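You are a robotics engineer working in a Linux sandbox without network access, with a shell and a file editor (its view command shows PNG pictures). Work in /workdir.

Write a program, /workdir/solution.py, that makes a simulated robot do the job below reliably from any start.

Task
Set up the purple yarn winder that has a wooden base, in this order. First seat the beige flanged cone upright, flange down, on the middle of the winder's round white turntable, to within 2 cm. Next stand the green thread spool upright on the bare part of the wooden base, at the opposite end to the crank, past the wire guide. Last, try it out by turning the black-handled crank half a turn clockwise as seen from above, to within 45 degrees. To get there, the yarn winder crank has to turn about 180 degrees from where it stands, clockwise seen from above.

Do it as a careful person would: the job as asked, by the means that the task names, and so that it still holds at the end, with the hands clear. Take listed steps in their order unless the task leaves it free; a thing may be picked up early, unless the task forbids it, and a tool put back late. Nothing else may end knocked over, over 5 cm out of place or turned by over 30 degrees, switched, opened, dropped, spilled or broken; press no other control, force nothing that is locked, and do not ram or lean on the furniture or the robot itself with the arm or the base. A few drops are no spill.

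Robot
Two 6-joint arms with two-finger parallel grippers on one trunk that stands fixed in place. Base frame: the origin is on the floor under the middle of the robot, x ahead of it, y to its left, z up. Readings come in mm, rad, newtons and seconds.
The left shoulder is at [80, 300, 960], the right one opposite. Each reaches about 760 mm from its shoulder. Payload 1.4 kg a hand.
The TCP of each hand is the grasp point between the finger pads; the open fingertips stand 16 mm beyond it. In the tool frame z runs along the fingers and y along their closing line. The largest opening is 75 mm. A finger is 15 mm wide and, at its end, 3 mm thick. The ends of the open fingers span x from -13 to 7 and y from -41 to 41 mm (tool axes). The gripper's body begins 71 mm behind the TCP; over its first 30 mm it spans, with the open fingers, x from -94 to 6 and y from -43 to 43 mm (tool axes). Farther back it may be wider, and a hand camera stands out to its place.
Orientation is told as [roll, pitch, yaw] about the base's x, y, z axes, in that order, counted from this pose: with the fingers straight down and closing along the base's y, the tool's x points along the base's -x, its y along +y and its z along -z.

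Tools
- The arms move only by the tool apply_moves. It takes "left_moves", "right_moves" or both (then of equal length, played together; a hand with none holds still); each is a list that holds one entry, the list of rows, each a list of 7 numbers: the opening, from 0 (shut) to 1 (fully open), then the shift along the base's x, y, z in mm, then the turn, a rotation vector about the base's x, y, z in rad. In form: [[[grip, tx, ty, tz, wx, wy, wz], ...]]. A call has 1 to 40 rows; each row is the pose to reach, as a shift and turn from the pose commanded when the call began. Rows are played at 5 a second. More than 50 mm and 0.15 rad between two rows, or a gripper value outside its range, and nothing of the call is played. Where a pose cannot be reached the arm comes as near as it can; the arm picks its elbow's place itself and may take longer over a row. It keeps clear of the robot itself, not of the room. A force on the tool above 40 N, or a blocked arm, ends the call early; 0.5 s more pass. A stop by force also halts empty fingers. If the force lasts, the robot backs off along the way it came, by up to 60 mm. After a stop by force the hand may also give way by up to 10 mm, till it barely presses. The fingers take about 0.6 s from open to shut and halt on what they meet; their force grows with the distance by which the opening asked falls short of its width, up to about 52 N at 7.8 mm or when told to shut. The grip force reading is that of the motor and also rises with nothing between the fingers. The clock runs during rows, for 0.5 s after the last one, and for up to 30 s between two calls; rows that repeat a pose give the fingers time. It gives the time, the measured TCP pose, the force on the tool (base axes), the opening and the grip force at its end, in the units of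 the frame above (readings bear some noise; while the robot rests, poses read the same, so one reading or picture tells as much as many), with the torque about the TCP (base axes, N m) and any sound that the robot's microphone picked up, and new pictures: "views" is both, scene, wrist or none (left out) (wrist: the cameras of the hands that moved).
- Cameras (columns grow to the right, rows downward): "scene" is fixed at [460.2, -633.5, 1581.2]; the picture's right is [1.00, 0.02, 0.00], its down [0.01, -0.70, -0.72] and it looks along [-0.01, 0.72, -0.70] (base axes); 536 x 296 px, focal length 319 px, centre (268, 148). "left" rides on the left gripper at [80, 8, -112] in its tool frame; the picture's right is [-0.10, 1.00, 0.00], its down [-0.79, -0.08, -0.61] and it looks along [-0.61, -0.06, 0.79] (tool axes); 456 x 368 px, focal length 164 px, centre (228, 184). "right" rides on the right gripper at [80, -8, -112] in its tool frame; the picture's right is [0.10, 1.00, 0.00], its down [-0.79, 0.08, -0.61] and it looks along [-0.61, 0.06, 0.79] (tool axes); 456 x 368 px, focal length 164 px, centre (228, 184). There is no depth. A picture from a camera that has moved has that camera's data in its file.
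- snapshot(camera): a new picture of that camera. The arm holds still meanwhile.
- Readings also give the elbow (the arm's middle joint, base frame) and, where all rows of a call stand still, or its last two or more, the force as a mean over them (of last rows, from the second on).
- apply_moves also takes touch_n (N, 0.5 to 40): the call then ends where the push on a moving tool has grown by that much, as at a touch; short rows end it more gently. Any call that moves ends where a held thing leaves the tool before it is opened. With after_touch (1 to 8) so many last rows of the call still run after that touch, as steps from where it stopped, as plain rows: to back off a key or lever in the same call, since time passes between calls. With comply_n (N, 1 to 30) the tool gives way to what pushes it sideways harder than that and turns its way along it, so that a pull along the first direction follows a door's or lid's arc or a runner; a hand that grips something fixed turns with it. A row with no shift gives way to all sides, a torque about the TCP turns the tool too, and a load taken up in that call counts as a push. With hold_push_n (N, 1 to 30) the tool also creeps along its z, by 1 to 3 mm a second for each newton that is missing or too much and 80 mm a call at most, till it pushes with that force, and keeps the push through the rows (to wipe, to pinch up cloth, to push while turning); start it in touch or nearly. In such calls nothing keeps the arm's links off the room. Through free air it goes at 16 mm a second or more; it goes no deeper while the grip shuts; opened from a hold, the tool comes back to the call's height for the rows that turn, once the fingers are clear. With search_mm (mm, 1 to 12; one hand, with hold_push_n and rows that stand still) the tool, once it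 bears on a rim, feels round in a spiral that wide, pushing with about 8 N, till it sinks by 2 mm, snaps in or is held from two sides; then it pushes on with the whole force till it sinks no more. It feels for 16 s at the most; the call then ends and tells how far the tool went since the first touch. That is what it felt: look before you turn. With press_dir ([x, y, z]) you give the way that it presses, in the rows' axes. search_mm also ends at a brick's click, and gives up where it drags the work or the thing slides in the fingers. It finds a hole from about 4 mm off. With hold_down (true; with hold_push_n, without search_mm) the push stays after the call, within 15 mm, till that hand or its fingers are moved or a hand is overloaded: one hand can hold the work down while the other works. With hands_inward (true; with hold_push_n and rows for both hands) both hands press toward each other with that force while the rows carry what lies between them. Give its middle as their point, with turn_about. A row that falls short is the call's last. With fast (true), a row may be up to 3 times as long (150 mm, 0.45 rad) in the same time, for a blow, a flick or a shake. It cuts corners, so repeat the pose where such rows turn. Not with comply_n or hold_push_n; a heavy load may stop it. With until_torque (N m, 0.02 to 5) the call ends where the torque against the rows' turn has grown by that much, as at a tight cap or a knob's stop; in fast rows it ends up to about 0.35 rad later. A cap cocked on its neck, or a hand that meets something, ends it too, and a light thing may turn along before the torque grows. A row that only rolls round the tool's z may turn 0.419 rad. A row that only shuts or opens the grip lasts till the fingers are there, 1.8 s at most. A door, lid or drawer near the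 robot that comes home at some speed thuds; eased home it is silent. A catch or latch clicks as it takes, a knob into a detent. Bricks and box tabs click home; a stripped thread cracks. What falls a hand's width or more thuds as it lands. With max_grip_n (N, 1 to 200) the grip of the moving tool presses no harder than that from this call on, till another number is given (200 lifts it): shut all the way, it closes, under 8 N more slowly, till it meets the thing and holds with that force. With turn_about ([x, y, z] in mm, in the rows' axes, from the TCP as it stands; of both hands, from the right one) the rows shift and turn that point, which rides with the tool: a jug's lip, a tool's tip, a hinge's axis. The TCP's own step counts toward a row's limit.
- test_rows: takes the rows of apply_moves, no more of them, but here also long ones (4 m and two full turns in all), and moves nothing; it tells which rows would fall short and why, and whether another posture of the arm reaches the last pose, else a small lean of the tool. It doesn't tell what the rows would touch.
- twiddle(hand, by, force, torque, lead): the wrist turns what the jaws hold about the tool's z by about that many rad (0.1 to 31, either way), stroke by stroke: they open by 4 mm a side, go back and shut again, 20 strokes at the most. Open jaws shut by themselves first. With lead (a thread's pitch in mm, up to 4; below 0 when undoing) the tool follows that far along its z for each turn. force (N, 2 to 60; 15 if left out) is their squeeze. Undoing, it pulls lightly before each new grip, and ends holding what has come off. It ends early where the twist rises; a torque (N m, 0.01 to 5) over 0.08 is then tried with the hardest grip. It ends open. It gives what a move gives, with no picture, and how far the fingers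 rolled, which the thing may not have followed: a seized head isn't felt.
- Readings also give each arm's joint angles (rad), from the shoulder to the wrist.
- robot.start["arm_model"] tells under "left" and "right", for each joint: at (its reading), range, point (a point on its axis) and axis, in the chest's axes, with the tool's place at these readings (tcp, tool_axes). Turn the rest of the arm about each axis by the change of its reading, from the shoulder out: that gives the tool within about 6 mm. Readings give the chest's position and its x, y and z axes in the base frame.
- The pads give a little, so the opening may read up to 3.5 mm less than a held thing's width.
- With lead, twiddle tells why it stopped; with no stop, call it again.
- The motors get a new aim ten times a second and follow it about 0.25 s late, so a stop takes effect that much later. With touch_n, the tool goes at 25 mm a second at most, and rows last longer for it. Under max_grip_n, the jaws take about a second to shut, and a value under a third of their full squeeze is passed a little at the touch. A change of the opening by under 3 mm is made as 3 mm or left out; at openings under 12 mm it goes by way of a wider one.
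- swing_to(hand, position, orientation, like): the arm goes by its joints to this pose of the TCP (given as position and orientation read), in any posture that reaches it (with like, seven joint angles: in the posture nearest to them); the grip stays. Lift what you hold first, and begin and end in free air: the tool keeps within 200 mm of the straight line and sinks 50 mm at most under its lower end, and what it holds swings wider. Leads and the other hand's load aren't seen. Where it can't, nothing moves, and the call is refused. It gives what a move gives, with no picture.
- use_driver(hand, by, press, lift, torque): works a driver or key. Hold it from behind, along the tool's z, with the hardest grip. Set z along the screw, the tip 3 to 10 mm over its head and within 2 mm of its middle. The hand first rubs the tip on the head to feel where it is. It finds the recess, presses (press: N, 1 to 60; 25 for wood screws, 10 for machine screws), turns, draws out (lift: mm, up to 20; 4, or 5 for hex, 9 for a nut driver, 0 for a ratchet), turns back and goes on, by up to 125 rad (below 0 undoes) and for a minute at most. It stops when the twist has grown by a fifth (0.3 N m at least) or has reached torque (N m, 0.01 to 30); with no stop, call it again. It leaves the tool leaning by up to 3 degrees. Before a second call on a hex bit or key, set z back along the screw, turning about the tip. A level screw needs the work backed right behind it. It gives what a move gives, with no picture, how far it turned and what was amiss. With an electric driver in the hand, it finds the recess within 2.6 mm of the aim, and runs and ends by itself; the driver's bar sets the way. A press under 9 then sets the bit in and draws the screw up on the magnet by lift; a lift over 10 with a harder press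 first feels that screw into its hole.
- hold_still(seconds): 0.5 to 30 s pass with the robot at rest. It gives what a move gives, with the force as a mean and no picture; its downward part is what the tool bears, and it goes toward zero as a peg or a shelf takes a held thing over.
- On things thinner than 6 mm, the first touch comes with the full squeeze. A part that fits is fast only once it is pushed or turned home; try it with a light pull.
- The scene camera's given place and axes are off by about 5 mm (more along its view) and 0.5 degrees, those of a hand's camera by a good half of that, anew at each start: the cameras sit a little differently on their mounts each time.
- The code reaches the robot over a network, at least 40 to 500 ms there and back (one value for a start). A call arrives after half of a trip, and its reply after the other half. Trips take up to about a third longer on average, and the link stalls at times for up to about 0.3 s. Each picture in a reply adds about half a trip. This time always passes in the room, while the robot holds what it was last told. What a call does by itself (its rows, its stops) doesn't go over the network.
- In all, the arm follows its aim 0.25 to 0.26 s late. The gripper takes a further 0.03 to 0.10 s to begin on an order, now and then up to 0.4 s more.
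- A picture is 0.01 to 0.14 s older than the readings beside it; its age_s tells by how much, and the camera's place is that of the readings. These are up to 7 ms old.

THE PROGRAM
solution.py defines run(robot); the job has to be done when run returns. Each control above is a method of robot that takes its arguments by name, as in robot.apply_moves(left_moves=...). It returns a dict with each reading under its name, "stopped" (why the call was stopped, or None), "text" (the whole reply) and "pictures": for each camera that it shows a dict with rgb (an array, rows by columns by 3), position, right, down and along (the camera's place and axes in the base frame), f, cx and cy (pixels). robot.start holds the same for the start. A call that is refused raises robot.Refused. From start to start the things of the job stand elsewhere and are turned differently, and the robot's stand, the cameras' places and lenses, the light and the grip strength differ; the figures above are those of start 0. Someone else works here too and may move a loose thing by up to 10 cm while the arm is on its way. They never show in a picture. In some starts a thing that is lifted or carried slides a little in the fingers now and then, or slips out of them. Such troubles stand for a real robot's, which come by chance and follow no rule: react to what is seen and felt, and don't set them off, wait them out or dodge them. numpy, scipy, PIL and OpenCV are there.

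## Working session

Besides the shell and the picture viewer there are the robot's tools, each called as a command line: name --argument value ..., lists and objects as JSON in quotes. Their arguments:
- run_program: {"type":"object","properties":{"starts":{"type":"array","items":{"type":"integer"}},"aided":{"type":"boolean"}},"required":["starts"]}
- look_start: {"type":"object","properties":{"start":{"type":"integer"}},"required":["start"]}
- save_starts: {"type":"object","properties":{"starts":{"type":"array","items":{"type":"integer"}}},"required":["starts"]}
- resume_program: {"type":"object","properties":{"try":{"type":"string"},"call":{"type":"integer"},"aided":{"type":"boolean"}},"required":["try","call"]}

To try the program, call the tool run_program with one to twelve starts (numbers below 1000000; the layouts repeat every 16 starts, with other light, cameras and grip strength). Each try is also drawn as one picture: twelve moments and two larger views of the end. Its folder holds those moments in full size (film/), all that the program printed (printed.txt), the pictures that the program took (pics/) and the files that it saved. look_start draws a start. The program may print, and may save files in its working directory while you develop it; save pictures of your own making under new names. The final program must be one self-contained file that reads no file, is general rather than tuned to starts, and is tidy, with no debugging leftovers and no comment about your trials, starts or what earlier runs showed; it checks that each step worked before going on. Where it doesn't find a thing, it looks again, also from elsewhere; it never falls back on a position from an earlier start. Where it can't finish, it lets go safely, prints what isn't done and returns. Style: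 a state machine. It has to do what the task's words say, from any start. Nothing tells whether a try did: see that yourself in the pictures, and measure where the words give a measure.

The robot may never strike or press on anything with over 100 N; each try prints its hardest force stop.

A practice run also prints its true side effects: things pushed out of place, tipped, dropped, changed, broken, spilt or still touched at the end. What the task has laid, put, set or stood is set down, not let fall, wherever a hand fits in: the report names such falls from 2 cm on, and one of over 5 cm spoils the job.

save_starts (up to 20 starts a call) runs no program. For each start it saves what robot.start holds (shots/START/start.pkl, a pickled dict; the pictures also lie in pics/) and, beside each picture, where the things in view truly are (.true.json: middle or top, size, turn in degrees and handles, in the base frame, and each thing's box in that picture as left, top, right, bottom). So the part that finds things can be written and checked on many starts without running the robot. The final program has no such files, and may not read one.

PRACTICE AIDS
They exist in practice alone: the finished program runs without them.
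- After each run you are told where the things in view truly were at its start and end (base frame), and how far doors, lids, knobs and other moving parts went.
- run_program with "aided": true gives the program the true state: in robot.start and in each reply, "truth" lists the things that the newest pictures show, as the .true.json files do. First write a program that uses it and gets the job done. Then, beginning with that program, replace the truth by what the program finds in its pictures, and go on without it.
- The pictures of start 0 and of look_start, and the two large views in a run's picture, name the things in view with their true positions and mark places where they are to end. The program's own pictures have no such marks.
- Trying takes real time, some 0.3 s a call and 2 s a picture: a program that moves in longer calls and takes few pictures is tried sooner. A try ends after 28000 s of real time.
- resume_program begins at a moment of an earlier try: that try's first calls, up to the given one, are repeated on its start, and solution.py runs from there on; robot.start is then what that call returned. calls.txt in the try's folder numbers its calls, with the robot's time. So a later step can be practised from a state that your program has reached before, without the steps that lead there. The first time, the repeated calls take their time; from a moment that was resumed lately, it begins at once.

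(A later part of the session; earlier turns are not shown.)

```bash
cd /workdir/dev && cat p3_vis.py
```

```text
# ---------------------------------------------------------------- seeing

# Hues are (yellowness, redness) against the picture's grey: palest, fullest, and the scatter.
COLOURS = {
    "wood": ((0.18, 0.15), (0.31, 0.22), 0.06),
    "purple": ((-0.33, 0.11), (-0.55, 0.19), 0.13),
    "white": ((-0.07, -0.03), (0.03, 0.02), 0.08),
    "beige": ((0.14, 0.055), (0.21, 0.08), 0.04),
    "green": ((0.2, -0.25), (0.37, -0.55), 0.12),
}


def unlikeness(hues, colour):
    pale, full, scatter = COLOURS[colour]
    span = np.subtract(full, pale)
    part = np.clip((hues - pale) @ span / (span @ span), 0, 1)
    return norm(hues - pale - part[..., None] * span) / scatter


def sample(image, pixels):
    flat = pixels.reshape(-1, pixels.shape[-2], 2).astype(np.float32)
    parts = [cv2.remap(image, flat[i:i + 30000], None, cv2.INTER_LINEAR,
                       borderMode=cv2.BORDER_REPLICATE) for i in range(0, len(flat), 30000)]
    return np.concatenate(parts).reshape(pixels.shape[:-1] + image.shape[2:])


class View:
    """One picture, its camera, and its colours freed from light and shade."""

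    def __init__(self, picture):
        axes = np.column_stack([picture["right"], picture["down"], picture["along"]])
        self.camera = Pose(picture["position"], rot(rotvec(axes)))
        self.f = picture["f"]
        self.centre = np.array([picture["cx"], picture["cy"]]) - 0.5
        rgb = cv2.GaussianBlur(np.asarray(picture["rgb"], np.float32), (0, 0), 0.7)
        self.size = np.array(rgb.shape[1::-1])
        level = 1.3 * np.log(rgb + 40)
        hue = np.dstack([level[..., 1] - level[..., 2], level[..., 0] - level[..., 1]])
        self.light = np.log(rgb.max(2) + 10)
        lit = self.light > np.percentile(self.light, 35)
        self.light -= np.median(self.light[lit])
        glare = np.clip((rgb[..., 0] - 230) / 15, 0, 1)  # where red is clipped, only yellowness tells
        self.hue = hue - np.median(hue[lit & (glare <= np.percentile(glare[lit], 20))], axis=0)
        self.hue[..., 1] += glare * (0.35 * self.hue[..., 0] - self.hue[..., 1])
        self.mix = rgb - 0.7 * rgb.mean(2, keepdims=True)
        self.free = np.zeros(rgb.shape[:2], np.float32)
        self.free[2:-2, 2:-2] = 1
        self.maps = {}

    def project(self, points):
        local = self.camera.inv(points)
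        return self.centre + self.f * local[..., :2] / np.maximum(local[..., 2:], 1)

    def ray(self, pixels):
        return unit(np.insert((pixels - self.centre) / self.f, 2, 1, axis=-1)) @ self.camera.R.T

    def likeness(self, colour):
        if colour not in self.maps:
            like = np.exp(-unlikeness(self.hue, colour) ** 2 / 2).astype(np.float32)
            self.maps[colour] = cv2.morphologyEx(like, cv2.MORPH_OPEN, np.ones((3, 3)))
        return self.maps[colour]

    def rim(self, points):
        """The edges, as pairs of points, that make up the outline of a convex solid."""
        local = points - self.camera.p
        faces = ConvexHull(np.vstack([np.zeros(3), local]), qhull_options="QJ").simplices
        return points[np.sort(faces[(faces == 0).any(1)], axis=1)[:, 1:] - 1]

    def outline(self, points, count):
        """Evenly spread points in view on a convex solid's outline, with outward normals."""
        edges = self.rim(points)
        steps = np.linspace(0, 1, 41)[:, None]
        line = edges[:, :1] + steps * (edges[:, 1:] - edges[:, :1])
        pixels = self.project(line)
        along = np.diff(pixels, axis=1).reshape(-1, 2)
        middles = (line[:, 1:] + line[:, :-1]).reshape(-1, 3) / 2
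        inside = ((pixels > 0) & (pixels < self.size - 1)).all(-1)
        length = np.cumsum(norm(along) * (inside[:, 1:] & inside[:, :-1]).ravel())
        if not len(length) or length[-1] < 8:
            return np.zeros((0, 3)), np.zeros((0, 2))
        pick = np.searchsorted(length, np.arange(0.5, length[-1], max(1.5, length[-1] / count)))
        spots, normals = middles[pick], unit(along[pick, ::-1] * [1, -1])
        inward = self.project(spots + 0.01 * (points.mean(0) - spots)) - self.project(spots)
        return spots, -normals * np.sign((normals * inward).sum(1))[:, None]

    def edges(self, pixels, normals, colour, reach):
        """How far along each normal the colour ends, and how clearly (0 to 1)."""
        offsets = np.arange(-reach - 3, reach + 3.25, 0.5)
        line = pixels[:, None] + offsets[:, None] * normals[:, None]
        if colour == "dark":
            light = sample(self.light, line)
            unlike = np.maximum(light - np.clip(light.min(1, keepdims=True) + 0.2, -1.4, -0.5), 0) / 0.35
        else:
            unlike = unlikeness(sample(self.hue, line), colour)
        free = sample(self.free, line)
        index = np.arange(6, len(offsets) - 6)
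        inner = np.minimum(unlike[:, index - 3], unlike[:, index - 5])
        outer = np.maximum(unlike[:, index + 3], unlike[:, index + 5])
        clear = np.clip((outer - inner - 0.4) / 0.8, 0, 1) * np.exp(-(inner / 1.3) ** 4)
        clear *= free[:, index - 3] * free[:, index + 3]
        step = np.maximum(unlike[:, index + 2] - unlike[:, index - 2], 0)
        best = (clear * np.sqrt(step) * np.exp(-(offsets[index] / reach) ** 2 / 3)).argmax(1)
        rows = np.arange(len(pixels))
        blend = sample(self.mix, line)[rows[:, None], index[best][:, None] + np.arange(-4, 5)]
        blend -= blend[:, -1:]
        share = (blend * blend[:, :1]).sum(-1) / ((blend[:, :1] ** 2).sum(-1) + 1e-6)
        fine = (np.clip(share, 0, 1).sum(1) - 4.5) / 2
        return offsets[index[best]] + fine, clear[rows, best] * (best > 0) * (best < len(index) - 1)

    def measure(self, solids, pose, reach, others=()):
        """Compares the visible outline of a posed thing with the picture.

        Gives outline points, their normals, the offsets to the edges found, and their clearness.
        """
        found = [np.zeros((0, 7))]
        pieces = [(piece, place.inv) for thing, place in [(solids, pose), *others] for piece in thing]
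        for solid in solids:
            spots, normals = self.outline(pose(solid.points), 90) if solid.colour else ([], [])
            if not len(spots):
                continue
            pixels = self.project(spots)
            shown = sample(self.free, pixels[None])[0] > 0.99
            stands_out = np.full(len(spots), solid.colour != "white")
            beyond = self.camera.p + 3000 * self.ray(pixels + 1.5 * normals)
            for piece, back in pieces:
                if piece is not solid:
                    shown &= ~piece.hides(back(self.camera.p), back(spots))
                    beside = piece.hides(back(self.camera.p), back(beyond))
                    if piece.colour in (solid.colour, None):
                        shown &= ~beside
                    stands_out |= beside
            offset, clear = self.edges(pixels, normals, solid.colour, reach)
            found.append(np.column_stack([spots, normals, offset, clear])[shown & stands_out])
        found = np.vstack(found)
        return found[:, :3], found[:, 3:5], found[:, 5], found[:, 6]

    def fit(self, solids, pose, slack, others=(), reaches=(9, 7, 5, 4, 3, 3), prior=None, pivot=None):
        """Moves a pose until the thing's outline lies on the picture's edges.

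        slack is how far the pivot (its middle, if none is given) may shift and its axes may turn
        from the prior pose. Gives the pose and the share of the visible outline that agrees.
        """
        prior = prior or pose
        if pivot is None:
            pivot = np.vstack([solid.points for solid in solids]).mean(0)
        stiffness = np.diag(1 / np.square(slack))
        for reach in reaches:
            spots, normals, offset, clear = self.measure(solids, pose, reach, others)
            if clear.sum() < 5:
                return pose, 0.0
            local = self.camera.inv(spots)
            slope = np.column_stack([normals, -(normals * local[:, :2]).sum(1) / local[:, 2]])
            slope = self.f / local[:, 2:] * slope @ self.camera.R.T
            slope = np.hstack([slope, np.cross(spots - pose(pivot), slope)])
            strayed = np.append(pose(pivot) - prior(pivot), rotvec(pose.R @ prior.R.T))
            step = np.zeros(6)
            for width in np.geomspace(reach, max(0.7, reach / 5), 5):
                weight = clear / (1 + ((offset - slope @ step) / width) ** 2) ** 2
                step = np.linalg.solve(slope.T * weight @ slope + stiffness,
                                       slope.T @ (weight * offset) - stiffness @ strayed)
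            pose = pose.turned(step[3:], pose(pivot)).shifted(step[:3])
        agrees = (np.abs(offset - slope @ step) < 1.5) & (clear > 0.3)
        self.dbg = (spots, normals, offset - slope @ step, clear, offset)  # DEV
        self.share = agrees.sum() / (len(spots) + 3)  # DEV
        return pose, agrees.sum() / (len(spots) + 3)


def peaks(scores, places, count, apart):
    """Indices of the best scores whose places lie apart."""
    scores, found = scores.copy(), []
    while len(found) < count and len(scores) and scores.max() > 0.2:
        found.append(scores.argmax())
        scores[norm(places - places[found[-1]]) < apart] = 0
    return found


def winder_scores(view, poses):
    """How well the picture's colours match the winder at each of many poses."""
    def mean(colour, points):
        pixels = view.project(poses(points))
        free = sample(view.free, pixels)
        return (sample(view.likeness(colour), pixels) * free).sum(1) / (free.sum(1) + 0.3 * len(points))

    wood = np.vstack([grid([-60, 0, 60], [-145, -110, -75], [16]), grid([-62, 62], [-30, 60, 145], [16])])
    around = np.vstack([grid([-95, 95], [-140, -70, 0, 70], [8]), grid([-50, 0, 50], [-182], [8])])
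    purple = np.vstack([grid([-25, 0, 25], [62, 85, 128], [58]), grid([-34, 34], [-12, 45, 90], [50])])
    return (mean("wood", wood) - mean("wood", around) + mean("purple", purple)
            - mean("purple", TURNTABLE + grid([-14, 14], [-14, 14], [0])) / 2)


def find_winder(view, lean):
    """Searches a whole picture for the winder; lean is how far the camera may be out of level."""
    _, _, stats, middles = cv2.connectedComponentsWithStats(
        (view.likeness("purple") * view.free > 0.6).astype(np.uint8))
    best, best_share = None, 0.55
    for patch in 1 + np.argsort(-stats[1:, cv2.CC_STAT_AREA])[:4]:
        distance = view.f * np.sqrt(7500 / stats[patch, cv2.CC_STAT_AREA])
        tries = grid(distance * np.geomspace(0.5, 1.5, 16), np.arange(0, 360, 6) * DEG, [30, 55, 80, 105])
        poses = (Pose(view.camera.p + tries[:, :1] * view.ray(middles[patch]), rot(tries[:, 1:2] * UP))
                 @ Pose(-tries[:, 2:] * [0, 1, 0] - 50 * UP))
        for k in peaks(winder_scores(view, poses) - 0.4, poses.p, 2, 40):
            pose, share = view.fit(WINDER, poses[k], [200, 200, 200, lean, lean, 1],
                                   reaches=(12, 9, 7, 5, 4, 3, 3))
            if share > best_share:
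                best, best_share = pose, share
    return best


def track_winder(view, others):
    """Where the winder seems to be, in a picture whose camera is roughly known in its frame."""
    if len(view.measure(WINDER, Pose(), 3, others)[0]) < 70:
        return None
    slack = [4] * 3 + [1.2 * DEG] * 3
    pose, share = view.fit(WINDER, Pose(), slack, others, pivot=view.camera.p)
    if share < 0.75:
        swings = grid(*[np.arange(-12, 12.5) * DEG] * 2, np.array([-4, 0, 4]) * DEG)
        poses = Pose().turned(swings @ view.camera.R.T, view.camera.p)
        again = view.fit(WINDER, poses[winder_scores(view, poses).argmax()], slack, others,
                         (16, 14, 12, 9, 7, 5, 4, 3, 3), Pose(), view.camera.p)
        pose, share = max((pose, share), again, key=lambda fit: fit[1])
    return pose if share > 0.6 else None


def item_scores(view, item, poses):
    """How well the item's colour fills its outline, and ends there, at each of many poses."""
    heights, radii = item.bands.T
    spine = poses(heights[:, None] * UP)
    sight = spine - view.camera.p
    across = unit(np.cross(poses.axis[:, None], sight))
    front = spine + 0.7 * radii[:, None] * np.cross(poses.axis[:, None], across)
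    inner = 0.5 * radii[:, None] * across
    outer = (radii + 3 + 2 * norm(sight) / view.f)[..., None] * across
    like = view.likeness(item.solids[1].colour) * view.free
    inside = sample(like, view.project(np.hstack([front, front + inner, front - inner])))
    outside = sample(like, view.project(np.hstack([spine + outer, spine - outer])))
    return inside.mean(1) - outside.mean(1)


def find_item(view, item, spots, height_slack, others):
    """The pose, if any, in which the item is seen at rest near one of the spots, and its merit."""
    poses = Pose(on_surface(spots))
    slack = [10, 10, height_slack, 1e-3, 1e-3, 1e-3]
    best, best_merit = None, 0.65
    for k in peaks(item_scores(view, item, poses), poses.p, 4, 25):
        widest = 4 + 6 * view.f // norm(poses.p[k] - view.camera.p)
        pose, share = view.fit(item.solids, poses[k], slack, others, np.minimum([10, 7, 5, 4, 3], widest))
        merit = share + item_scores(view, item, pose[None])[0] / 2
        if merit > best_merit and abs(pose.p[2] - poses.p[k, 2]) < 3 * height_slack + 3:
            best, best_merit = pose, merit
    view.merit = best_merit  # DEV
    return best, best_merit


def find_knob(view, angles, others):
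    """The pose of the crank's knob near one of these crank angles, or None."""
    def agreement(pose):
        spots, _, offset, clear = view.measure(KNOB, pose, 5, others)
        return (clear / (1 + (offset / 2) ** 2)).sum() / (len(spots) + 5)

    guess = max(map(knob_place, angles), key=agreement)
    knob, share = view.fit(KNOB, guess, [3, 3, 2, 1e-3, 1e-3, 1e-3], others, (6, 4, 3))
    return knob if share > 0.5 else None
```

```bash
cd /workdir/dev && cat p4_kin.py p5_arm.py
```

```text
# ---------------------------------------------------------------- arms

FINGERS_DOWN = np.diag([-1.0, 1.0, -1.0])


class Kinematics:
    """Closed-form joint solution of one arm, with the link lengths of its arm model.

    The joints are: swivel, shoulder, elbow, wrist pitch, wrist yaw, roll.
    """

    def __init__(self, model, chest):
        point, axis = np.array(model["point"]), unit(np.array(model["axis"]))
        self.foot = chest(point[0])
        self.shoulder = np.array([norm(point[1, :2] - point[0, :2]), chest(point[1])[2]])
        upper, fore = point[3] - point[1], point[4] - point[3]
        self.upper, self.fore = norm(upper), norm(fore)
        wrist = point[5] + axis[5] * ((point[6] - point[5]) @ axis[5])
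        self.palm = norm(wrist - point[4])
        self.wrist = (wrist - model["tcp"]) @ np.array(model["tool_axes"]).T
        straight = model["at"][3] - norm(turn_between(upper, fore))
        span = np.array(model["range"])
        self.low, self.high = np.array([
            (-2.5, 2.5), span[1], (0.08, span[3, 1] - straight), span[4] + straight,
            span[5] - np.pi / 2, span[6]]).T

    def solve(self, poses):
        """Joints for tool poses, and the room (mm) left before the reach or a joint ends."""
        wrist, R = poses(self.wrist), poses.R
        swivel = bearing(wrist - self.foot)
        out = np.stack([np.cos(swivel), np.sin(swivel), 0 * swivel], -1)
        side, fingers = np.cross(UP, out), R[..., 2]
        pitch = np.pi - np.arctan2((fingers * out).sum(-1), -fingers[..., 2])
        yaw = np.arcsin(np.clip((fingers * side).sum(-1), -1, 1))
        unrolled = np.cos(pitch)[..., None] * out - np.sin(pitch)[..., None] * UP
        roll = np.arctan2((np.cross(unrolled, R[..., 0]) * fingers).sum(-1),
                          (unrolled * R[..., 0]).sum(-1))
        far = norm((wrist - self.foot)[..., :2]) - self.shoulder[0] - self.palm * np.sin(pitch)
        high = wrist[..., 2] - self.shoulder[1] - self.palm * np.cos(pitch)
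        span = np.hypot(far, high)
        elbow = np.arccos(np.clip((span ** 2 - self.upper ** 2 - self.fore ** 2)
                                  / (2 * self.upper * self.fore), -1, 1))
        shoulder = np.arctan2(far, high) - np.arctan2(self.fore * np.sin(elbow),
                                                      self.upper + self.fore * np.cos(elbow))
        joints = np.stack([swivel, shoulder, elbow, pitch - shoulder - elbow, yaw, roll], -1)
        room = np.minimum(np.delete(joints - self.low, 2, -1).min(-1), (self.high - joints).min(-1))
        return joints, np.minimum(self.upper + self.fore - span, 150 * room)

    def tool(self, joints):
        """The tool's pose at the joint angles within range that are nearest to these."""
        swivel, shoulder, elbow, pitch, yaw, roll = np.clip(joints, self.low + 0.02, self.high - 0.02)
        slopes = np.cumsum([shoulder, elbow, pitch])
        links = np.array([self.upper, self.fore, self.palm])
        far, high = self.shoulder + [links @ np.sin(slopes), links @ np.cos(slopes)]
        R = Rotation.from_euler("ZYX", [swivel, slopes[2], -yaw]).as_matrix() @ rot(UP * roll)
        wrist = rot(UP * swivel) @ [far, 0, high] + self.foot * [1, 1, 0]
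        return Pose(wrist - R @ self.wrist, R)


class Interrupted(Exception):
    """A step did not go as planned, and the job has to take stock before it goes on."""


class Arm:
    """One soft arm. Its poses are true ones, in the winder's frame once that is known."""

    LAG = np.array([0.13, 0.6, 0.4, 0.3, 0.2, 0.3]) * DEG  # by which friction holds each joint back

    def __init__(self, robot, side):
        self.robot, self.side, self.reply = robot, side, robot.start
        chest = Pose(robot.start["chest position"], np.transpose(robot.start["chest axes"]))
        self.kinematics = Kinematics(robot.start["arm_model"][side], chest)
        self.mount = self.read.inv @ View(robot.start["pictures"][side]).camera
        self.frame = self.twist = Pose()  # true pose = frame @ pose as read @ twist
        self.sighted = False
        self.command, self.opening = self.read, FULL_OPENING
        self.outward = 1 if side == "left" else -1
        self.rest_heading = self.outward * max(self.outward * bearing(self.read.p - self.foot), 20 * DEG)

    @property
    def read(self):
        turn = Rotation.from_euler("xyz", self.reply[self.side + "_orientation"]).as_matrix()
        return Pose(self.reply[self.side + "_position"], turn @ FINGERS_DOWN)

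    @property
    def pose(self):
        return self.frame @ self.read @ self.twist

    @property
    def foot(self):
        return self.frame(self.kinematics.foot)

    @property
    def width(self):
        return self.reply[self.side + "_grip_width"]

    def solve(self, poses):
        return self.kinematics.solve(self.frame.inv @ poses @ self.twist.inv)

    def correct(self, pose):
        """Takes note that the tool truly has this pose."""
        turn = rotvec((self.frame @ self.read).R.T @ pose.R)
        self.twist = Pose().turned(turn, self.kinematics.wrist)
        self.frame = self.frame.shifted(pose.p - self.pose.p)

    def lookout(self, heading):
        """A high, drawn-in pose that overlooks the counter; the heading is the robot's."""
        place = self.kinematics.foot * [1, 1, 0] + rot(heading * UP) @ [330, 0, self.kinematics.shoulder[1] + 100]
        return self.frame @ Pose(place, aim(heading, 46 * DEG)) @ self.twist

    def play(self, commands, **options):
        """Sends poses to the robot as they are, one to a row."""
        commands = commands + commands[-1:]
        for first in range(0, len(commands), 40):
            line = [self.command] + commands[first:first + 40]
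            rows = [np.r_[self.opening / FULL_OPENING, pose.p - self.command.p,
                          rotvec(pose.R @ self.command.R.T)].tolist() for pose in line[1:]]
            self.reply = self.robot.apply_moves(**{self.side + "_moves": [rows]}, **options)
            self.command = line[-1]
            if "out of reach" in self.reply["text"]:
                self.command = self.read
            elif self.reply["stopped"]:
                passed = [pose for a, b in zip(line, line[1:]) for pose in between(a, b, 3)]
                self.command = min(passed, key=lambda pose: norm(pose.p - self.read.p))
            if self.reply["stopped"]:
                raise Interrupted(self.reply["stopped"])

    def move(self, *goals, step=30):
        """Goes straight from pose to pose, with each joint's aim ahead by its lag."""
        last = self.kinematics.solve(self.read)[0]
        lead = self.kinematics.solve(self.command)[0] - last
        commands = [self.command]
        for a, b in zip([self.pose, *goals], goals):
            for pose in between(a, b, step):
                joints = self.solve(pose)[0]
                change, last = joints - last, joints
                lead += (self.LAG * np.sign(change) - lead) * np.minimum(np.abs(change) / (0.12 * DEG), 1)
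                commands += between(commands[-1], self.kinematics.tool(joints + lead), 48)
        self.play(commands[1:])

    def settle(self, goal):
        """Moves slowly to a pose and makes up for what it misses it by."""
        self.move(goal, step=10)
        for _ in range(2):
            miss = goal.p - self.pose.p
            if norm(miss) > 2.5:
                self.play([self.command.shifted(np.clip(miss, -8, 8))])

    def grip(self, opening, force):
        """Works the fingers, with the arm eased off so that it neither creeps nor springs on."""
        self.play(between(self.command, self.command.toward(self.read, 0.7), 48))
        self.opening = opening
        self.play([self.command], max_grip_n=force)


def between(a, b, step):
    """Poses along the straight way from a to b, at most one step apart."""
    span = max(norm(b.p - a.p), 330 * norm(rotvec(b.R @ a.R.T)))
    count = max(1, int(np.ceil(span / step)))
    return [a.toward(b, (k + 1) / count) for k in range(count)]


def aim(heading, tilt):
    """Tool axes with the fingers leaning from straight down toward a heading."""
    angles = np.stack(np.broadcast_arrays(-tilt, heading), -1)
    return Rotation.from_euler("yz", angles).as_matrix() @ FINGERS_DOWN
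```

```bash
cd /workdir/dev && cat p6_plan.py
```

```text
# ---------------------------------------------------------------- planning

TAKE_OPENING, RELEASE_OPENING, KNOB_OPENING = 66, 50, 44
ITEM_SQUEEZE, KNOB_SQUEEZE = 18, 1.5
LIFT = 20
KNOB_WIDTH = 16
CRANK_LAG = 16 * DEG  # by which the crank trails the aim of the soft arm
AZIMUTHS = Pose(R=rot(np.arange(0, 360, 4)[:, None] * DEG * UP))


def shortfall(value, wanted, scale):
    return (np.maximum(wanted - value, 0) / scale) ** 2


def hover(poses):
    """From where the open hand goes in to these poses, and to where it backs out."""
    return poses.shifted(30 * UP - 55 * poses.axis)


def clearance(hand, poses, balls):
    """The gap between the hand at each pose and the counter, the winder and these balls."""
    spots = poses(hand.balls[:, :3])[:, :, None]
    to_boxes = np.maximum(BOXES[:, 0] - spots, spots - BOXES[:, 1]).max(-1).min(-1) - hand.balls[:, 3]
    local = poses.inv(balls[:, :3])
    return np.hstack([to_boxes] + [solid.distance(local) - balls[:, 3] for solid in hand.solids]).min(1)


def pose_costs(arm, opening, poses, balls):
    """How awkward each pose is for the arm to work at: infinite if out of reach or blocked."""
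    joints, room = arm.solve(poses)
    reached = (room > -8) & (arm.solve(hover(poses))[1] > -8)
    hand, near = Hand(opening, arm.mount), poses[reached]
    gap = np.minimum.reduce([clearance(hand, near.shifted(part * (hover(near).p - near.p)), balls)
                             for part in (0, 0.4, 1)])
    costs = np.full(room.shape, np.inf)
    costs[reached] = np.where(gap > 1, shortfall(gap, 24, 8) + shortfall(gap, 13, 2), np.inf)
    return costs + shortfall(room, 15, 8) + shortfall(room, 3, 1) + (joints[..., 4] / 0.7) ** 2 + (joints[..., 5] / 1.5) ** 2


def grasps(item):
    """Tool poses in the item's frame that hold it across its axis, with the cost of each."""
    tilt, short = grid(np.arange(24, 73, 2) * DEG, [0, 4, 8, 11]).T
    on_axis = Pose((item.grip_height + short[:, None]) * UP, aim(0, tilt))
    return on_axis @ Pose(-PAD - short[:, None] * UP), ((tilt - 45 * DEG) / 0.45) ** 2 + (short / 4) ** 2


def best_azimuths(arm, opening, place, holds, balls):
    """For each way to hold an item at a place: the best tool pose round its axis, and its cost."""
    poses = place @ AZIMUTHS @ holds[:, None]
    costs = pose_costs(arm, opening, poses, balls)
    return poses[np.arange(len(costs)), costs.argmin(1)], costs.min(1)


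def relay_places(known_spots, balls):
    """Free places on the counter, between the winder and the spots where things have stood."""
    ground = np.vstack([corners(*BASE_BOX), *known_spots])[:, :2]
    planes = ConvexHull(ground).equations
    spots = grid(np.arange(-110, 120, 28), [-290, -245, -205, 205, 245, 290], [0])
    inside = (spots[:, :2] @ planes[:, :2].T + planes[:, 2]).max(1) < 5
    free = (norm(spots[:, None, :2] - balls[:, :2]) - balls[:, 3]).min(1) > 55
    return [Pose(spot) for spot in spots[inside & free]]


def plan_transfer(arms, item, relays, balls):
    """The arm that is to take the item now and the place to bring it to, or None.

    The place is the item's goal, or else a relay place from which the goal is within reach.
    """
    holds, hold_costs = grasps(item)

    def costs(place, opening):
        return np.array([best_azimuths(arm, opening, place, holds, balls)[1] for arm in arms])

    take = costs(item.pose, TAKE_OPENING) + hold_costs
    put = costs(Pose(item.goal), RELEASE_OPENING)
    options = [((take + put).min(1), Pose(item.goal))]
    detour = 3 + 3 * item.moves
    if options[0][0].min() > take.min() + put.min() + detour:
        for place in relays:
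            there = costs(place, TAKE_OPENING)
            options.append(((take + there).min(1) + (there + put + hold_costs).min() + detour, place))
    by_arm, place = min(options, key=lambda option: option[0].min())
    item.options = options  # DEV
    return (arms[by_arm.argmin()], place) if np.isfinite(by_arm.min()) else None


def plan_grasp(arm, item, place, balls):
    """The tool pose at which to take the item so that it can be put at the place, or None."""
    holds, costs = grasps(item)
    poses, take = best_azimuths(arm, TAKE_OPENING, item.pose, holds, balls)
    costs = costs + take + best_azimuths(arm, RELEASE_OPENING, place, holds, balls)[1]
    return poses[costs.argmin()] if np.isfinite(costs.min()) else None


def plan_stroke(arms, angles, balls):
    """The arm, and its tool pose in the knob's frame, to lead the knob through these angles."""
    heading, tilt = grid(np.arange(0, 360, 5) * DEG, np.arange(35, 76, 5) * DEG).T
    holds = Pose(99 * UP, aim(heading, tilt)) @ Pose(-PAD)
    poses = knob_place(angles) @ holds[:, None]
    costs = np.array([pose_costs(arm, KNOB_OPENING, poses, balls).max(1) for arm in arms])
    costs += ((tilt - 50 * DEG) / 0.3) ** 2
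    which, hold = np.unravel_index(costs.argmin(), costs.shape)
    return (arms[which], holds[hold]) if np.isfinite(costs.min()) else None


def plan_route(arm, hand, goal, balls, low):
    """Tool poses from here to the goal, bent inward and upward so as to keep clear of things.

    With low, the way keeps near the surface, as suits a thing that is being carried.
    """
    start = arm.pose
    count = len(between(start, goal, 20))

    def poses_at(cells):
        line = start.toward(goal, cells[:, :1] / count)
        return line.shifted(15 * cells[:, 1:2] * unit((arm.foot - line.p) * [1, 1, 0]) + 12 * cells[:, 2:] * UP)

    cells = grid(np.arange(count + 1), np.arange(-3, 11), np.arange(-5, 13))
    poses = poses_at(cells)
    price = (1 + shortfall(clearance(hand, poses, balls), 22 if low else 40, 3 if low else 6)
             + shortfall(arm.solve(poses)[1], 2, 2))
    if low:
        price += (poses.p - on_surface(poses.p))[:, 2] / 40
    a, b = cKDTree(cells).query_pairs(1.8, output_type="ndarray").T
    lengths = (norm(poses.p[a] - poses.p[b]) + 5 * norm(cells[a] - cells[b])) * (price[a] + price[b])
    first, last = (norm(cells - [k, 0, 0]).argmin() for k in (0, count))
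    _, onward = dijkstra(coo_matrix((lengths, (a, b)), (len(cells),) * 2).tocsr(), directed=False,
                         indices=last, return_predecessors=True)
    way = [first]
    while way[-1] != last:
        way.append(onward[way[-1]])
    way = cells[way]
    way[1:-1] = (way[:-2] + way[1:-1] + way[2:]) / 3
    return list(poses_at(way[1:]))
```

```bash
cd /workdir/dev && cat p7_job.py; cat dbg.py; cat mk.sh sm.sh
```

```text
# ---------------------------------------------------------------- the job

class State(Enum):
    """Each state is carried out by the Job method of its name, which gives the next state."""
    SURVEY = auto()
    CHOOSE = auto()
    SEARCH = auto()
    APPROACH = auto()
    GRASP = auto()
    CARRY = auto()
    SET_DOWN = auto()
    FACE_CRANK = auto()
    TURN_CRANK = auto()
    REVIEW = auto()
    RECOVER = auto()
    GIVE_UP = auto()
    DONE = auto()


class Job:
    MOST_VISITS = {State.SURVEY: 4, State.SEARCH: 6, State.CHOOSE: 50, State.APPROACH: 20}

    def __init__(self, robot):
        self.robot = robot
        self.arms = [Arm(robot, side) for side in ("left", "right")]
        self.items = make_items()
        self.frame = None  # the robot's base frame in the winder's, as the scene camera has it
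        self.known_spots = []  # where things have been seen on the counter
        self.arm = None  # the arm at work; the other one rests
        self.item = self.place = None  # what is being moved, and where to
        self.target = None  # the tool pose that the hand is about to go in to
        self.hold = None  # the item's pose in the tool's frame, while it is held
        self.crank = self.crank_goal = None
        self.reviewed = False

    def run(self):
        state, visits = State.SURVEY, Counter()
        while state is not State.DONE:
            visits[state] += 1
            try:
                state = getattr(self, state.name.lower())()
            except (Interrupted, self.robot.Refused) as trouble:
                print(f"{state.name.lower()}: {trouble}")
                state = State.DONE if state is State.GIVE_UP else State.RECOVER
            if visits[state] >= self.MOST_VISITS.get(state, 12):
                state = State.GIVE_UP
        undone = [f"the {item.name} is not in place" for item in self.items if not item.in_place]
        undone += ["the crank has not made its half turn"] * (not self.crank_turned(30 * DEG))
        print("Not done: " + "; ".join(undone) if undone else "The yarn winder is set up and tried out.")

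    # ---- states

    def survey(self):
        """Draws the arms up and finds the winder, which is the frame for all else."""
        if not self.frame:
            for arm in self.arms:
                arm.move(arm.pose.shifted(90 * UP), arm.lookout(arm.rest_heading))
        for view, lean in self.overviews():
            winder = find_winder(view, lean)
            if winder:
                self.rebase(winder.turned(turn_between(winder.axis, UP), view.camera.p))
                return State.SEARCH
        print("The winder was not found.")
        return State.GIVE_UP

    def search(self):
        """Looks for the crank and the items whose places are unknown, until it is sure of them."""
        merits = {item: 0 for item in self.items if not item.pose}
        spots = grid(np.arange(-300, 400, 6), np.arange(-750, 750, 6), [0])
        spots = spots[np.min([norm((spots - arm.foot)[:, :2]) for arm in self.arms], 0) < 820]
        for view, lean in self.overviews():
            if self.crank is None:
                self.note_crank(view)
            for item in merits:
                pose, merit = find_item(view, item, spots, 1 + 40 * lean, self.surroundings(item))
                if merit > merits[item]:
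                    item.pose, merits[item] = pose, merit
            if self.crank is not None and all(merit > 1.25 for merit in merits.values()):
                break
        self.known_spots += [item.pose.p for item in merits if item.pose]
        return State.CHOOSE

    def choose(self):
        """Picks the first step of the task that is still to do."""
        self.item = next((item for item in self.items if not item.in_place), None)
        if not self.item:
            return State.REVIEW if self.crank_turned(25 * DEG) else State.FACE_CRANK
        if not self.item.pose:
            return State.SEARCH
        balls = self.obstacles(self.item)
        plan = plan_transfer(self.arms, self.item, relay_places(self.known_spots, balls), balls)
        if not plan:
            print(f"No way was found to move the {self.item.name}.")
            return State.GIVE_UP
        arm, self.place = plan
        if arm is not self.arm:
            self.overlook(arm)
        return State.APPROACH

    def approach(self):
        """Brings the open hand before the item, and sees that the item is still there."""
        arm, item = self.arm, self.item
        expected, self.target = item.pose, plan_grasp(arm, item, self.place, self.obstacles(item))
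        if not self.target:
            return State.CHOOSE
        arm.opening = TAKE_OPENING
        self.travel(hover(self.target))
        if not self.sight_item(130) or norm(item.pose.p - expected.p) > 12:
            return State.CHOOSE
        self.target = plan_grasp(arm, item, self.place, self.obstacles(item))
        return State.GRASP if self.target else State.CHOOSE

    def grasp(self):
        """Goes in, centres the fingers on the item and shuts them."""
        arm, item = self.arm, self.item
        expected = item.pose
        arm.move(self.target, step=12)
        if not self.sight_item(130) or norm(item.pose.p - expected.p) > 15:
            arm.move(hover(arm.pose), step=15)
            return State.CHOOSE
        arm.settle(self.target.shifted(item.pose.p - expected.p))
        arm.grip(0, ITEM_SQUEEZE)
        if abs(arm.width - item.width) > 6:
            self.let_go(TAKE_OPENING)
            return State.CHOOSE
        hold = arm.pose.inv @ item.pose
        self.hold = Pose(hold.p * [1, 0, 1], rot(turn_between(hold.axis, hold.axis * [1, 0, 1])) @ hold.R)
        item.moves += 1
        return State.CARRY

    def carry(self):
        """Lifts the item and brings it over its place."""
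        self.arm.move(self.arm.pose.shifted(LIFT * UP), step=10)
        self.look()
        self.travel(self.release_pose().shifted(LIFT * UP))
        return State.SET_DOWN

    def set_down(self):
        """Lowers the item until it bears on the surface, lets go, and sees where it stands."""
        arm = self.arm
        self.look()
        arm.settle(self.release_pose().shifted(7 * UP))
        self.look()
        foot = arm.pose @ self.hold
        arm.move(arm.pose.shifted((self.place.p[2] - foot.p[2] - 3) * UP), step=4)
        self.let_go(RELEASE_OPENING)
        self.item.pose = self.place
        self.sight_item(60)
        return State.CHOOSE

    def face_crank(self):
        """Brings the open hand before the knob, and sees how far the crank has come."""
        if self.crank is None:
            return State.SEARCH
        plan = plan_stroke(self.arms, np.linspace(self.crank, self.crank_goal, 5), self.obstacles(KNOB))
        if not plan:
            print("The crank is out of reach.")
            return State.GIVE_UP
        arm, self.knob_hold = plan
        if arm is not self.arm:
            self.overlook(arm)
        arm.opening, expected = KNOB_OPENING, self.crank
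        self.travel(hover(knob_place(expected) @ self.knob_hold))
        self.note_crank(self.look())
        return State.TURN_CRANK if abs(self.crank - expected) < 20 * DEG else State.CHOOSE

    def turn_crank(self):
        """Leads the knob through one stroke, gripped so lightly that it can turn in the fingers."""
        arm = self.arm
        knob = knob_place(self.crank)
        arm.move(knob @ self.knob_hold, step=12)
        seen = find_knob(self.look(), [self.crank], self.surroundings(KNOB))
        if seen:
            arm.correct(arm.pose.shifted(knob.p - seen.p))
        arm.settle(knob @ self.knob_hold)
        arm.grip(0, KNOB_SQUEEZE)
        if arm.width > KNOB_WIDTH / 2:
            stroke = np.clip(self.crank_goal - self.crank, -62 * DEG, 62 * DEG)
            angles = self.crank + np.linspace(0, stroke + np.sign(stroke) * CRANK_LAG, 11)[1:]
            arm.move(*knob_place(angles) @ self.knob_hold)
            self.crank += stroke
        self.let_go(KNOB_OPENING)
        if not self.note_crank(self.look()):
            self.crank = None
            return State.FACE_CRANK
        return State.CHOOSE if self.crank_turned(15 * DEG) else State.TURN_CRANK

    def review(self):
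        """Takes the hands away and checks once more that everything is as it should be."""
        self.rest()
        return State.DONE

    def recover(self):
        """After a stop or a slip: carries on with what is still held, or else frees the hand."""
        if self.hold:
            self.arm.grip(0, ITEM_SQUEEZE)
            if self.arm.width > self.item.width - 8:
                return State.CARRY
            self.item.pose = Pose(on_surface((self.arm.pose @ self.hold).p))
            self.let_go(TAKE_OPENING)
            self.sight_item(130)
        elif self.arm:
            self.let_go(max(self.arm.opening, KNOB_OPENING))
        return State.CHOOSE if self.frame else State.SURVEY

    def give_up(self):
        """Sets down what is held and takes the hands away."""
        if self.hold:
            foot = (self.arm.pose @ self.hold).p
            self.arm.move(self.arm.pose.shifted(on_surface(foot) - foot), step=8)
            self.let_go(RELEASE_OPENING)
        self.rest()
        return State.DONE

    # ---- what is known

    def crank_turned(self, within):
        return self.crank is not None and abs(self.crank - self.crank_goal) < within

    def obstacles(self, apart_from):
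        """Balls that fill the slender things around, apart from an item or the knob."""
        balls = [placed(item.balls, item.pose) for item in self.items if item.pose and item is not apart_from]
        if self.crank is not None and apart_from is not KNOB:
            balls.append(placed(KNOB_BALLS, knob_place(self.crank)))
        return np.vstack([WIRE_BALLS, *balls])

    def release_pose(self):
        """The tool pose at which the held item stands on its place."""
        poses, costs = best_azimuths(self.arm, RELEASE_OPENING, self.place, self.hold.inv[None],
                                     self.obstacles(self.item))
        if not np.isfinite(costs[0]):
            raise Interrupted("the place is out of reach")
        return poses[0]

    def surroundings(self, apart_from):
        """The posed solids that may hide an item or the knob from a camera."""
        things = [(item.solids, item.pose) for item in self.items if item.pose and item is not apart_from]
        if self.arm:
            things.append((self.hand().seen, self.arm.pose))
        return [(WINDER, Pose())] + things

    def rebase(self, winder):
        """Refers all that is known to the winder at this pose."""
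        self.frame = winder.inv @ (self.frame or Pose())
        self.known_spots = [winder.inv(spot) for spot in self.known_spots]
        for arm in self.arms:
            arm.frame = winder.inv @ arm.frame
        for item in self.items:
            item.pose = None

    def hand(self):
        return Hand(self.arm.width, self.arm.mount, self.hold and self.item, self.hold)

    # ---- looking

    def picture(self, camera):
        reply = self.robot.snapshot(camera=camera)
        for arm in self.arms:
            arm.reply = {**arm.reply, **reply}
        return View(reply["pictures"][camera])

    def look(self):
        """Takes a picture with the working hand, and corrects the hand's pose and its hold by it."""
        arm = self.arm
        view = self.picture(arm.side)
        view.camera = arm.mount
        in_hand = [(self.hand().seen, Pose())]
        if self.hold:
            if arm.width < self.item.width - 8:
                raise Interrupted(f"the {self.item.name} has slipped out")
            hold, share = view.fit(self.item.solids, self.hold, [5, 1, 5, DEG, 3 * DEG, DEG], in_hand)
            view.hold_share = share  # DEV
            self.hold = hold if share > 0.5 else self.hold
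            in_hand.append((self.item.solids, self.hold))
        elif not arm.sighted:
            tool, share = view.fit(fingertips(arm.width), Pose(), [3] * 3 + [0.3 * DEG] * 3)
            view.tip_share = share  # DEV
            if share > 0.65:
                arm.mount, arm.sighted = tool.inv @ arm.mount, True
        view.camera = arm.pose @ arm.mount
        others = [(solids, arm.pose @ pose) for solids, pose in in_hand]
        others += [(item.solids, item.pose) for item in self.items
                   if item.pose and not (self.hold and item is self.item)]
        winder = self.frame and track_winder(view, others)
        view.winder = winder  # DEV
        if winder:
            view.camera = winder.inv @ view.camera
            arm.correct(view.camera @ arm.mount.inv)
        return view

    def overviews(self):
        """Pictures of the whole counter, each with how far its camera may be out of level."""
        view = self.picture("scene")
        view.camera = (self.frame or Pose()) @ view.camera
        yield view, 1e-4
        for arm in self.arms[::-1]:
            for aside in (30, 0, 70):
                yield self.overlook(arm, aside * DEG), 3 * DEG

    def overlook(self, arm, aside=0):
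        """Makes this the working arm, and looks from on high toward the winder or outward of it."""
        if arm is not self.arm:
            self.rest()
        self.arm = arm
        heading = bearing(self.frame.inv.p - arm.kinematics.foot) if self.frame else 0
        arm.move(*self.route(arm.lookout(heading + arm.outward * aside)))
        return self.look()

    def sight_item(self, radius):
        """Looks for the item around where it should be. Forgets its place if it is not there."""
        view, item = self.look(), self.item
        span = np.arange(-radius, radius + 1, 4)
        seen, _ = find_item(view, item, item.pose.p + grid(span, span, [0]), 4, self.surroundings(item))
        if seen:
            error = on_surface(seen.p) - seen.p
            self.arm.correct(self.arm.pose.shifted(error))
            seen = seen.shifted(error)
        item.pose = seen
        return seen

    def note_crank(self, view):
        knob = find_knob(view, np.arange(0, 360, 6) * DEG, self.surroundings(KNOB))
        if knob:
            if self.crank_goal is None:
                self.crank_goal = crank_angle(knob) + np.pi
            halfway = self.crank_goal - np.pi / 2
            self.crank = halfway + wrap(crank_angle(knob) - halfway)
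        return knob

    # ---- moving

    def rest(self):
        if self.arm:
            self.arm.move(*self.route(self.arm.lookout(self.arm.rest_heading)))
            self.arm = None

    def route(self, goal):
        if not self.frame:
            return [goal]
        return plan_route(self.arm, self.hand(), goal, self.obstacles(self.hold and self.item), low=bool(self.hold))

    def travel(self, goal):
        """Goes round the obstacles to a pose; on a long way it looks again before the end."""
        way = self.route(goal)
        if len(way) > 7:
            self.arm.move(*way[:-4])
            self.look()
            way = self.route(goal)
        self.arm.move(*way)

    def let_go(self, opening):
        self.hold = None
        self.arm.grip(opening, ITEM_SQUEEZE)
        self.arm.move(hover(self.arm.pose), step=12)


def run(robot):
    Job(robot).run()


# ---- development logging (not part of the final program)
import pickle, traceback, time
def run(robot):
    np.set_printoptions(precision=1, suppress=True, linewidth=250)
    out = open('dbg.txt', 'w'); T = {}; LOOKS = []
    def td(r):
        T.update({t['name'] + ('_top' if 'top' in t else ''): t for t in r.get('truth') or []})
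    def W():
        a = np.array(T["yarn winder's yarn stand_top"]['top']); b = np.array(T['yarn winder crank']['pivot']); c = np.array(T['yarn winder spindle_top']['top'])
        R = rot(UP * (bearing(b - a) - np.pi / 2)); p = (a + b + c - R[:, 1] * 15) / 3; p[2] = a[2] - 16
        return Pose(p, R)
    def tru():
        if not T: return ''
        try:
            o = 'TRUE'
            for n, h in (('yarn cone', 35), ('thread spool', 28)):
                o += f" {(W().inv(np.array(T[n]['centre'])) - UP * h).round()}t{T[n]['tilt']}"
            return o + f" cr{T['yarn winder crank']['now']} W{W().p.round()}"
        except KeyError: return 'TRUE?'
    def log(*a): print(*a, file=out, flush=True)
    td(robot.start)
    class Proxy:
        start = robot.start; Refused = robot.Refused; t = 0; n = 0; pic = None
        def __getattr__(s, name):
            def call(**kw):
                r = getattr(robot, name)(**kw); td(r); s.t = r.get('time_s', s.t); s.n += 1
                if name == 'snapshot': s.pic = r['pictures'][kw['camera']]
                elif name == 'apply_moves':
                    h = 'left' if 'left_moves' in kw else 'right'; a = job.arms[h == 'right']; a.reply = r
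                    log(f"    #{s.n} {s.t} {h} rows{len(kw[h + '_moves'][0])} at {a.pose.p} h{bearing(a.pose.axis) / DEG:.0f} t{np.arccos(-a.pose.axis[2]) / DEG:.0f} w{a.width} F{r[h + '_contact_force']}", r['stopped'] or '', 'OUT' * ('out of reach' in r['text']), *[l for l in r['text'].splitlines() if 'sound' in l or 'hear' in l])
                return r
            return call
    px = Proxy(); job = Job(px)
    def est(): return ' '.join(f"{i.pose.p.round()}t{np.arccos(i.pose.axis[2].clip(-1, 1)) / DEG:.0f}" if i.pose else 'None' for i in job.items) + (f" cr{job.crank / DEG:.0f}" if job.crank is not None else ' crNone')
    def wrap_state(name):
        f = getattr(job, name)
        def g():
            log(name.upper()); r = f(); log('  ->', r.name, est(), tru()); return r
        setattr(job, name, g)
    for st in State:
        if st is not State.DONE: wrap_state(st.name.lower())
    def wrap_fn(name):
        f = globals()[name]
        def g(view, *a, **k):
            rec = dict(fn=name, n=px.n, pic=dict(px.pic), cam=(view.camera.p, view.camera.R), free=view.free > .5, truth=dict(T), args=plain(a), kw=plain(k))
            r0 = r = f(view, *a, **k); r = r[0] if isinstance(r, tuple) else r; rec['res'] = plain(r); LOOKS.append(rec)
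            log(f"    #{px.n} {name}", a[0].name if name == 'find_item' else '', 'None' if r is None else (r(view.camera.p) - view.camera.p, rotvec(r.R) / DEG) if name == 'track_winder' else r.p,
                *[f"{k}={getattr(view, k):.2f}" for k in ('merit', 'hold_share', 'tip_share', 'share') if hasattr(view, k)],
                f"hold {job.hold.inv.p} tilt{np.arccos(-job.hold.axis[2]) / DEG:.0f} foot {(job.arm.pose @ job.hold).p}" if job.hold else '')
            return r0
        globals()[name] = g
    def plain(x):
        if isinstance(x, Pose): return ('Pose', np.array(x.p), np.array(x.R))
        if isinstance(x, Solid): return ('Solid', x.points, x.colour)
        if isinstance(x, Item): return ('Item', x.name)
        if isinstance(x, (list, tuple)): return [plain(y) for y in x]
        if isinstance(x, dict): return {k: plain(y) for k, y in x.items()}
        return x
    for n in ('find_winder', 'track_winder', 'find_item', 'find_knob'): wrap_fn(n)
    try: job.run()
    except Exception: log(traceback.format_exc()); raise
    finally:
        pickle.dump(LOOKS, open('looks.pkl', 'wb')); print('est', est(), 'calls', px.n, 't', px.t)
#!/bin/bash
cd /workdir/dev
if [ "$1" = final ]; then cat p[0-9]_*.py | grep -v '# DEV$' > ../solution.py; else cat p[0-9]_*.py dbg.py > ../solution.py; fi
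python3 -m py_compile ../solution.py && wc -l ../solution.py
#!/bin/bash
# compact summary of runs
for d in "$@"; do echo "== $d: $(tail -2 $d/printed.txt | tr '\n' ' ')"; grep -E '^[A-Z_]+$' $d/dbg.txt | sed 's/CHOOSE/./;s/APPROACH/A/;s/GRASP/G/;s/CARRY/C/;s/SET_DOWN/S/;s/FACE_CRANK/F/;s/TURN_CRANK/T/' | tr '\n' ' '; echo; head -n -2 $d/printed.txt | cut -c1-200; grep -c OUT $d/dbg.txt; done
```

```bash
cd /workdir/runs && ls && ../dev/sm.sh 012_* && sed -n '/FACE_CRANK/,$p' 012_start1/dbg.txt | cut -c1-200
```

```text
002_start0
003_start1
004_start1
004_start5
005_start12
006_start0
007_start1
007_start2
007_start3
007_start4
007_start5
007_start6
011_start1
011_start4
012_start1
012_start7
012_start8
012_start9
== 012_start1: The yarn winder is set up and tried out. est [ 0. 16. 68.]t0 [  -2. -110.   16.]t0 cr172 calls 162 t 264.8 
SURVEY SEARCH . A . A G C S . A G . A . A G . A . A G . A . A G . A . A G . A . A G . A . A G . A G C S . F T T T T . REVIEW 
0
== 012_start7: The yarn winder is set up and tried out. est [ 3. 15. 68.]t0 [   1. -113.   16.]t0 cr170 calls 136 t 244.7 
SURVEY SEARCH . A . A G C S . A G C S . A G C S . F T T RECOVER . F T T . REVIEW 
turn_crank: stopped in row 6 (left hand): the held thing left the tool; the commanded pose is now the measured one
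0
== 012_start8: The yarn winder is set up and tried out. est [ 0. 15. 68.]t0 [   1. -113.   16.]t0 cr165 calls 139 t 236.1 
SURVEY SEARCH . A G C S . A G . SEARCH . A G C S . A G C S . F T T T T . REVIEW 
0
== 012_start9: The yarn winder is set up and tried out. est [-4. 14. 68.]t0 [   3. -108.   16.]t0 cr183 calls 90 t 143.6 
SURVEY SEARCH . A G C S . A G C S . F T T T . REVIEW 
0
```

```bash
cd /workdir/runs && awk '/^SET_DOWN/{f=1} f' 012_start1/dbg.txt | sed -n '14,90p' | cut -c1-200
```

```text
    #37 69.7 left rows19 at [-287.5  279.8  183.3] h18 t45 w50.2 F[4.0, 1.6, 1.8]  
    #38 74.2 right rows18 at [-351.6 -237.4  193.9] h35 t48 w66.1 F[-1.7, -2.1, -2.6]  
    #39 track_winder  (array([-1.1, -1.1, -0.5]), array([0. , 0.2, 0.2])) share=0.97 
  -> APPROACH [ 0. 16. 68.]t0 [ 111. -401.   -0.]t0 cr-1 TRUE [ 0. 15. 68.]t0 [ 111. -404.    0.]t0 cr-0.1 W[665. 140. 874.]
APPROACH
    #40 79.4 right rows19 at [ -27.2 -369.2  118.5] h6 t64 w66.1 F[-6.1, -0.8, -1.2]  
    #41 track_winder  (array([ 0.7, -0.3,  1. ]), array([ 0.1,  0.1, -0.5])) share=0.92 
    #42 81.8 right rows6 at [  45.9 -398.8  101.7] h0 t68 w66.1 F[-11.6, -1.0, -0.7]  
    #43 track_winder  None 
    #43 find_item spool [ 118.8 -404.6    0.4] merit=1.43 share=0.97 
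  -> GRASP [ 0. 16. 68.]t0 [ 119. -405.    0.]t0 cr-1 TRUE [ 0. 15. 68.]t0 [ 111. -404.    0.]t0 cr-0.1 W[665. 140. 874.]
GRASP
    #44 84.8 right rows9 at [  96.1 -406.3   53.4] h-0 t67 w66.1 F[-4.5, -0.5, 8.4]  
    #45 track_winder  None 
    #45 find_item spool [ 105.5 -412.1    9.3] merit=1.43 share=0.46 
    #46 87.4 right rows7 at [  46.2 -401.5   92.1] h0 t67 w66.1 F[7.9, 0.7, 1.4]  
  -> CHOOSE [ 0. 16. 68.]t0 [ 105. -412.    0.]t0 cr-1 TRUE [ 0. 15. 68.]t0 [ 111. -404.    0.]t0 cr-0.1 W[665. 140. 874.]
CHOOSE
  -> APPROACH [ 0. 16. 68.]t0 [ 105. -412.    0.]t0 cr-1 TRUE [ 0. 15. 68.]t0 [ 111. -404.    0.]t0 cr-0.1 W[665. 140. 874.]
APPROACH
    #47 88.8 right rows2 at [  42.  -412.    99.6] h-0 t66 w66.1 F[-7.5, 0.6, -2.5]  
    #48 track_winder  None 
    #48 find_item spool [ 117.4 -403.7   -8.6] merit=1.43 share=0.95 
  -> CHOOSE [ 0. 16. 68.]t0 [ 117. -404.    0.]t0 cr-1 TRUE [ 0. 15. 68.]t0 [ 111. -404.    0.]t0 cr-0.1 W[665. 140. 874.]
CHOOSE
  -> APPROACH [ 0. 16. 68.]t0 [ 117. -404.    0.]t0 cr-1 TRUE [ 0. 15. 68.]t0 [ 111. -404.    0.]t0 cr-0.1 W[665. 140. 874.]
APPROACH
    #49 90.6 right rows2 at [  53.8 -406.1  112.6] h-0 t69 w66.1 F[-1.8, 0.1, 1.3]  
    #50 track_winder  None 
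    #50 find_item spool [ 118.3 -400.5   -0.4] merit=1.43 share=0.96 
  -> GRASP [ 0. 16. 68.]t0 [ 118. -400.    0.]t0 cr-1 TRUE [ 0. 15. 68.]t0 [ 111. -404.    0.]t0 cr-0.1 W[665. 140. 874.]
GRASP
    #51 93.7 right rows9 at [  96.  -407.2   54.5] h-1 t67 w66.1 F[-1.9, -1.9, 8.2]  
    #52 track_winder  None 
    #52 find_item spool [ 104.9 -410.9   10.3] merit=1.43 share=0.49 
    #53 96.3 right rows7 at [  45.9 -403.    89.7] h-0 t66 w66.1 F[3.9, 0.8, -0.5]  
  -> CHOOSE [ 0. 16. 68.]t0 [ 105. -411.    0.]t0 cr-1 TRUE [ 0. 15. 68.]t0 [ 111. -404.    0.]t0 cr-0.1 W[665. 140. 874.]
CHOOSE
  -> APPROACH [ 0. 16. 68.]t0 [ 105. -411.    0.]t0 cr-1 TRUE [ 0. 15. 68.]t0 [ 111. -404.    0.]t0 cr-0.1 W[665. 140. 874.]
APPROACH
    #54 97.7 right rows2 at [  42.7 -411.1   99.7] h0 t65 w66.1 F[-8.7, 0.8, -4.0]  
    #55 track_winder  None 
    #55 find_item spool [ 116.  -404.    -9.9] merit=1.43 share=0.96 
  -> CHOOSE [ 0. 16. 68.]t0 [ 116. -404.    0.]t0 cr-1 TRUE [ 0. 15. 68.]t0 [ 111. -404.    0.]t0 cr-0.1 W[665. 140. 874.]
CHOOSE
  -> APPROACH [ 0. 16. 68.]t0 [ 116. -404.    0.]t0 cr-1 TRUE [ 0. 15. 68.]t0 [ 111. -404.    0.]t0 cr-0.1 W[665. 140. 874.]
APPROACH
    #56 99.5 right rows2 at [  52.7 -406.5  111.2] h-0 t69 w66.1 F[-0.4, 0.3, 1.6]  
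    #57 track_winder  None 
    #57 find_item spool [ 118.2 -400.    -0.8] merit=1.43 share=0.96 
  -> GRASP [ 0. 16. 68.]t0 [ 118. -400.    0.]t0 cr-1 TRUE [ 0. 15. 68.]t0 [ 111. -404.    0.]t0 cr-0.1 W[665. 140. 874.]
GRASP
    #58 102.7 right rows9 at [  95.2 -406.3   54.3] h-1 t66 w66.1 F[-1.5, -1.5, 7.6]  
    #59 track_winder  None 
    #59 find_item spool [ 104.3 -410.6   10.8] merit=1.43 share=0.97 
    #60 105.3 right rows7 at [  45.5 -401.4   90.5] h-0 t66 w66.1 F[14.2, 1.7, 0.7]  
  -> CHOOSE [ 0. 16. 68.]t0 [ 104. -411.    0.]t0 cr-1 TRUE [ 0. 15. 68.]t0 [ 111. -404.    0.]t0 cr-0.1 W[665. 140. 874.]
CHOOSE
  -> APPROACH [ 0. 16. 68.]t0 [ 104. -411.    0.]t0 cr-1 TRUE [ 0. 15. 68.]t0 [ 111. -404.    0.]t0 cr-0.1 W[665. 140. 874.]
APPROACH
    #61 106.6 right rows2 at [  42.4 -409.8   98.1] h0 t65 w66.1 F[-2.5, 0.4, -3.1]  
    #62 track_winder  None 
    #62 find_item spool [ 117.6 -404.1   -9.6] merit=1.43 share=0.96 
  -> CHOOSE [ 0. 16. 68.]t0 [ 118. -404.    0.]t0 cr-1 TRUE [ 0. 15. 68.]t0 [ 111. -404.    0.]t0 cr-0.1 W[665. 140. 874.]
CHOOSE
  -> APPROACH [ 0. 16. 68.]t0 [ 118. -404.    0.]t0 cr-1 TRUE [ 0. 15. 68.]t0 [ 111. -404.    0.]t0 cr-0.1 W[665. 140. 874.]
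APPROACH
    #63 108.4 right rows2 at [  54.7 -406.6  107.1] h-0 t68 w66.1 F[-15.2, -1.5, -0.6]  
    #64 track_winder  None 
    #64 find_item spool [ 118.4 -400.1    1.9] merit=1.44 share=0.97 
  -> GRASP [ 0. 16. 68.]t0 [ 118. -400.    0.]t0 cr-1 TRUE [ 0. 15. 68.]t0 [ 111. -404.    0.]t0 cr-0.1 W[665. 140. 874.]
GRASP
    #65 111.3 right rows8 at [  93.1 -405.9   48.8] h-0 t66 w66.1 F[-2.4, -1.6, 9.0]  
    #66 track_winder  None 
    #66 find_item spool [ 105.3 -410.7    7.4] merit=1.44 share=0.97 
    #67 113.9 right rows7 at [  44.  -401.1   88.8] h0 t65 w66.1 F[7.4, 0.6, 0.3]  
  -> CHOOSE [ 0. 16. 68.]t0 [ 105. -411.    0.]t0 cr-1 TRUE [ 0. 15. 68.]t0 [ 111. -404.    0.]t0 cr-0.1 W[665. 140. 874.]
```

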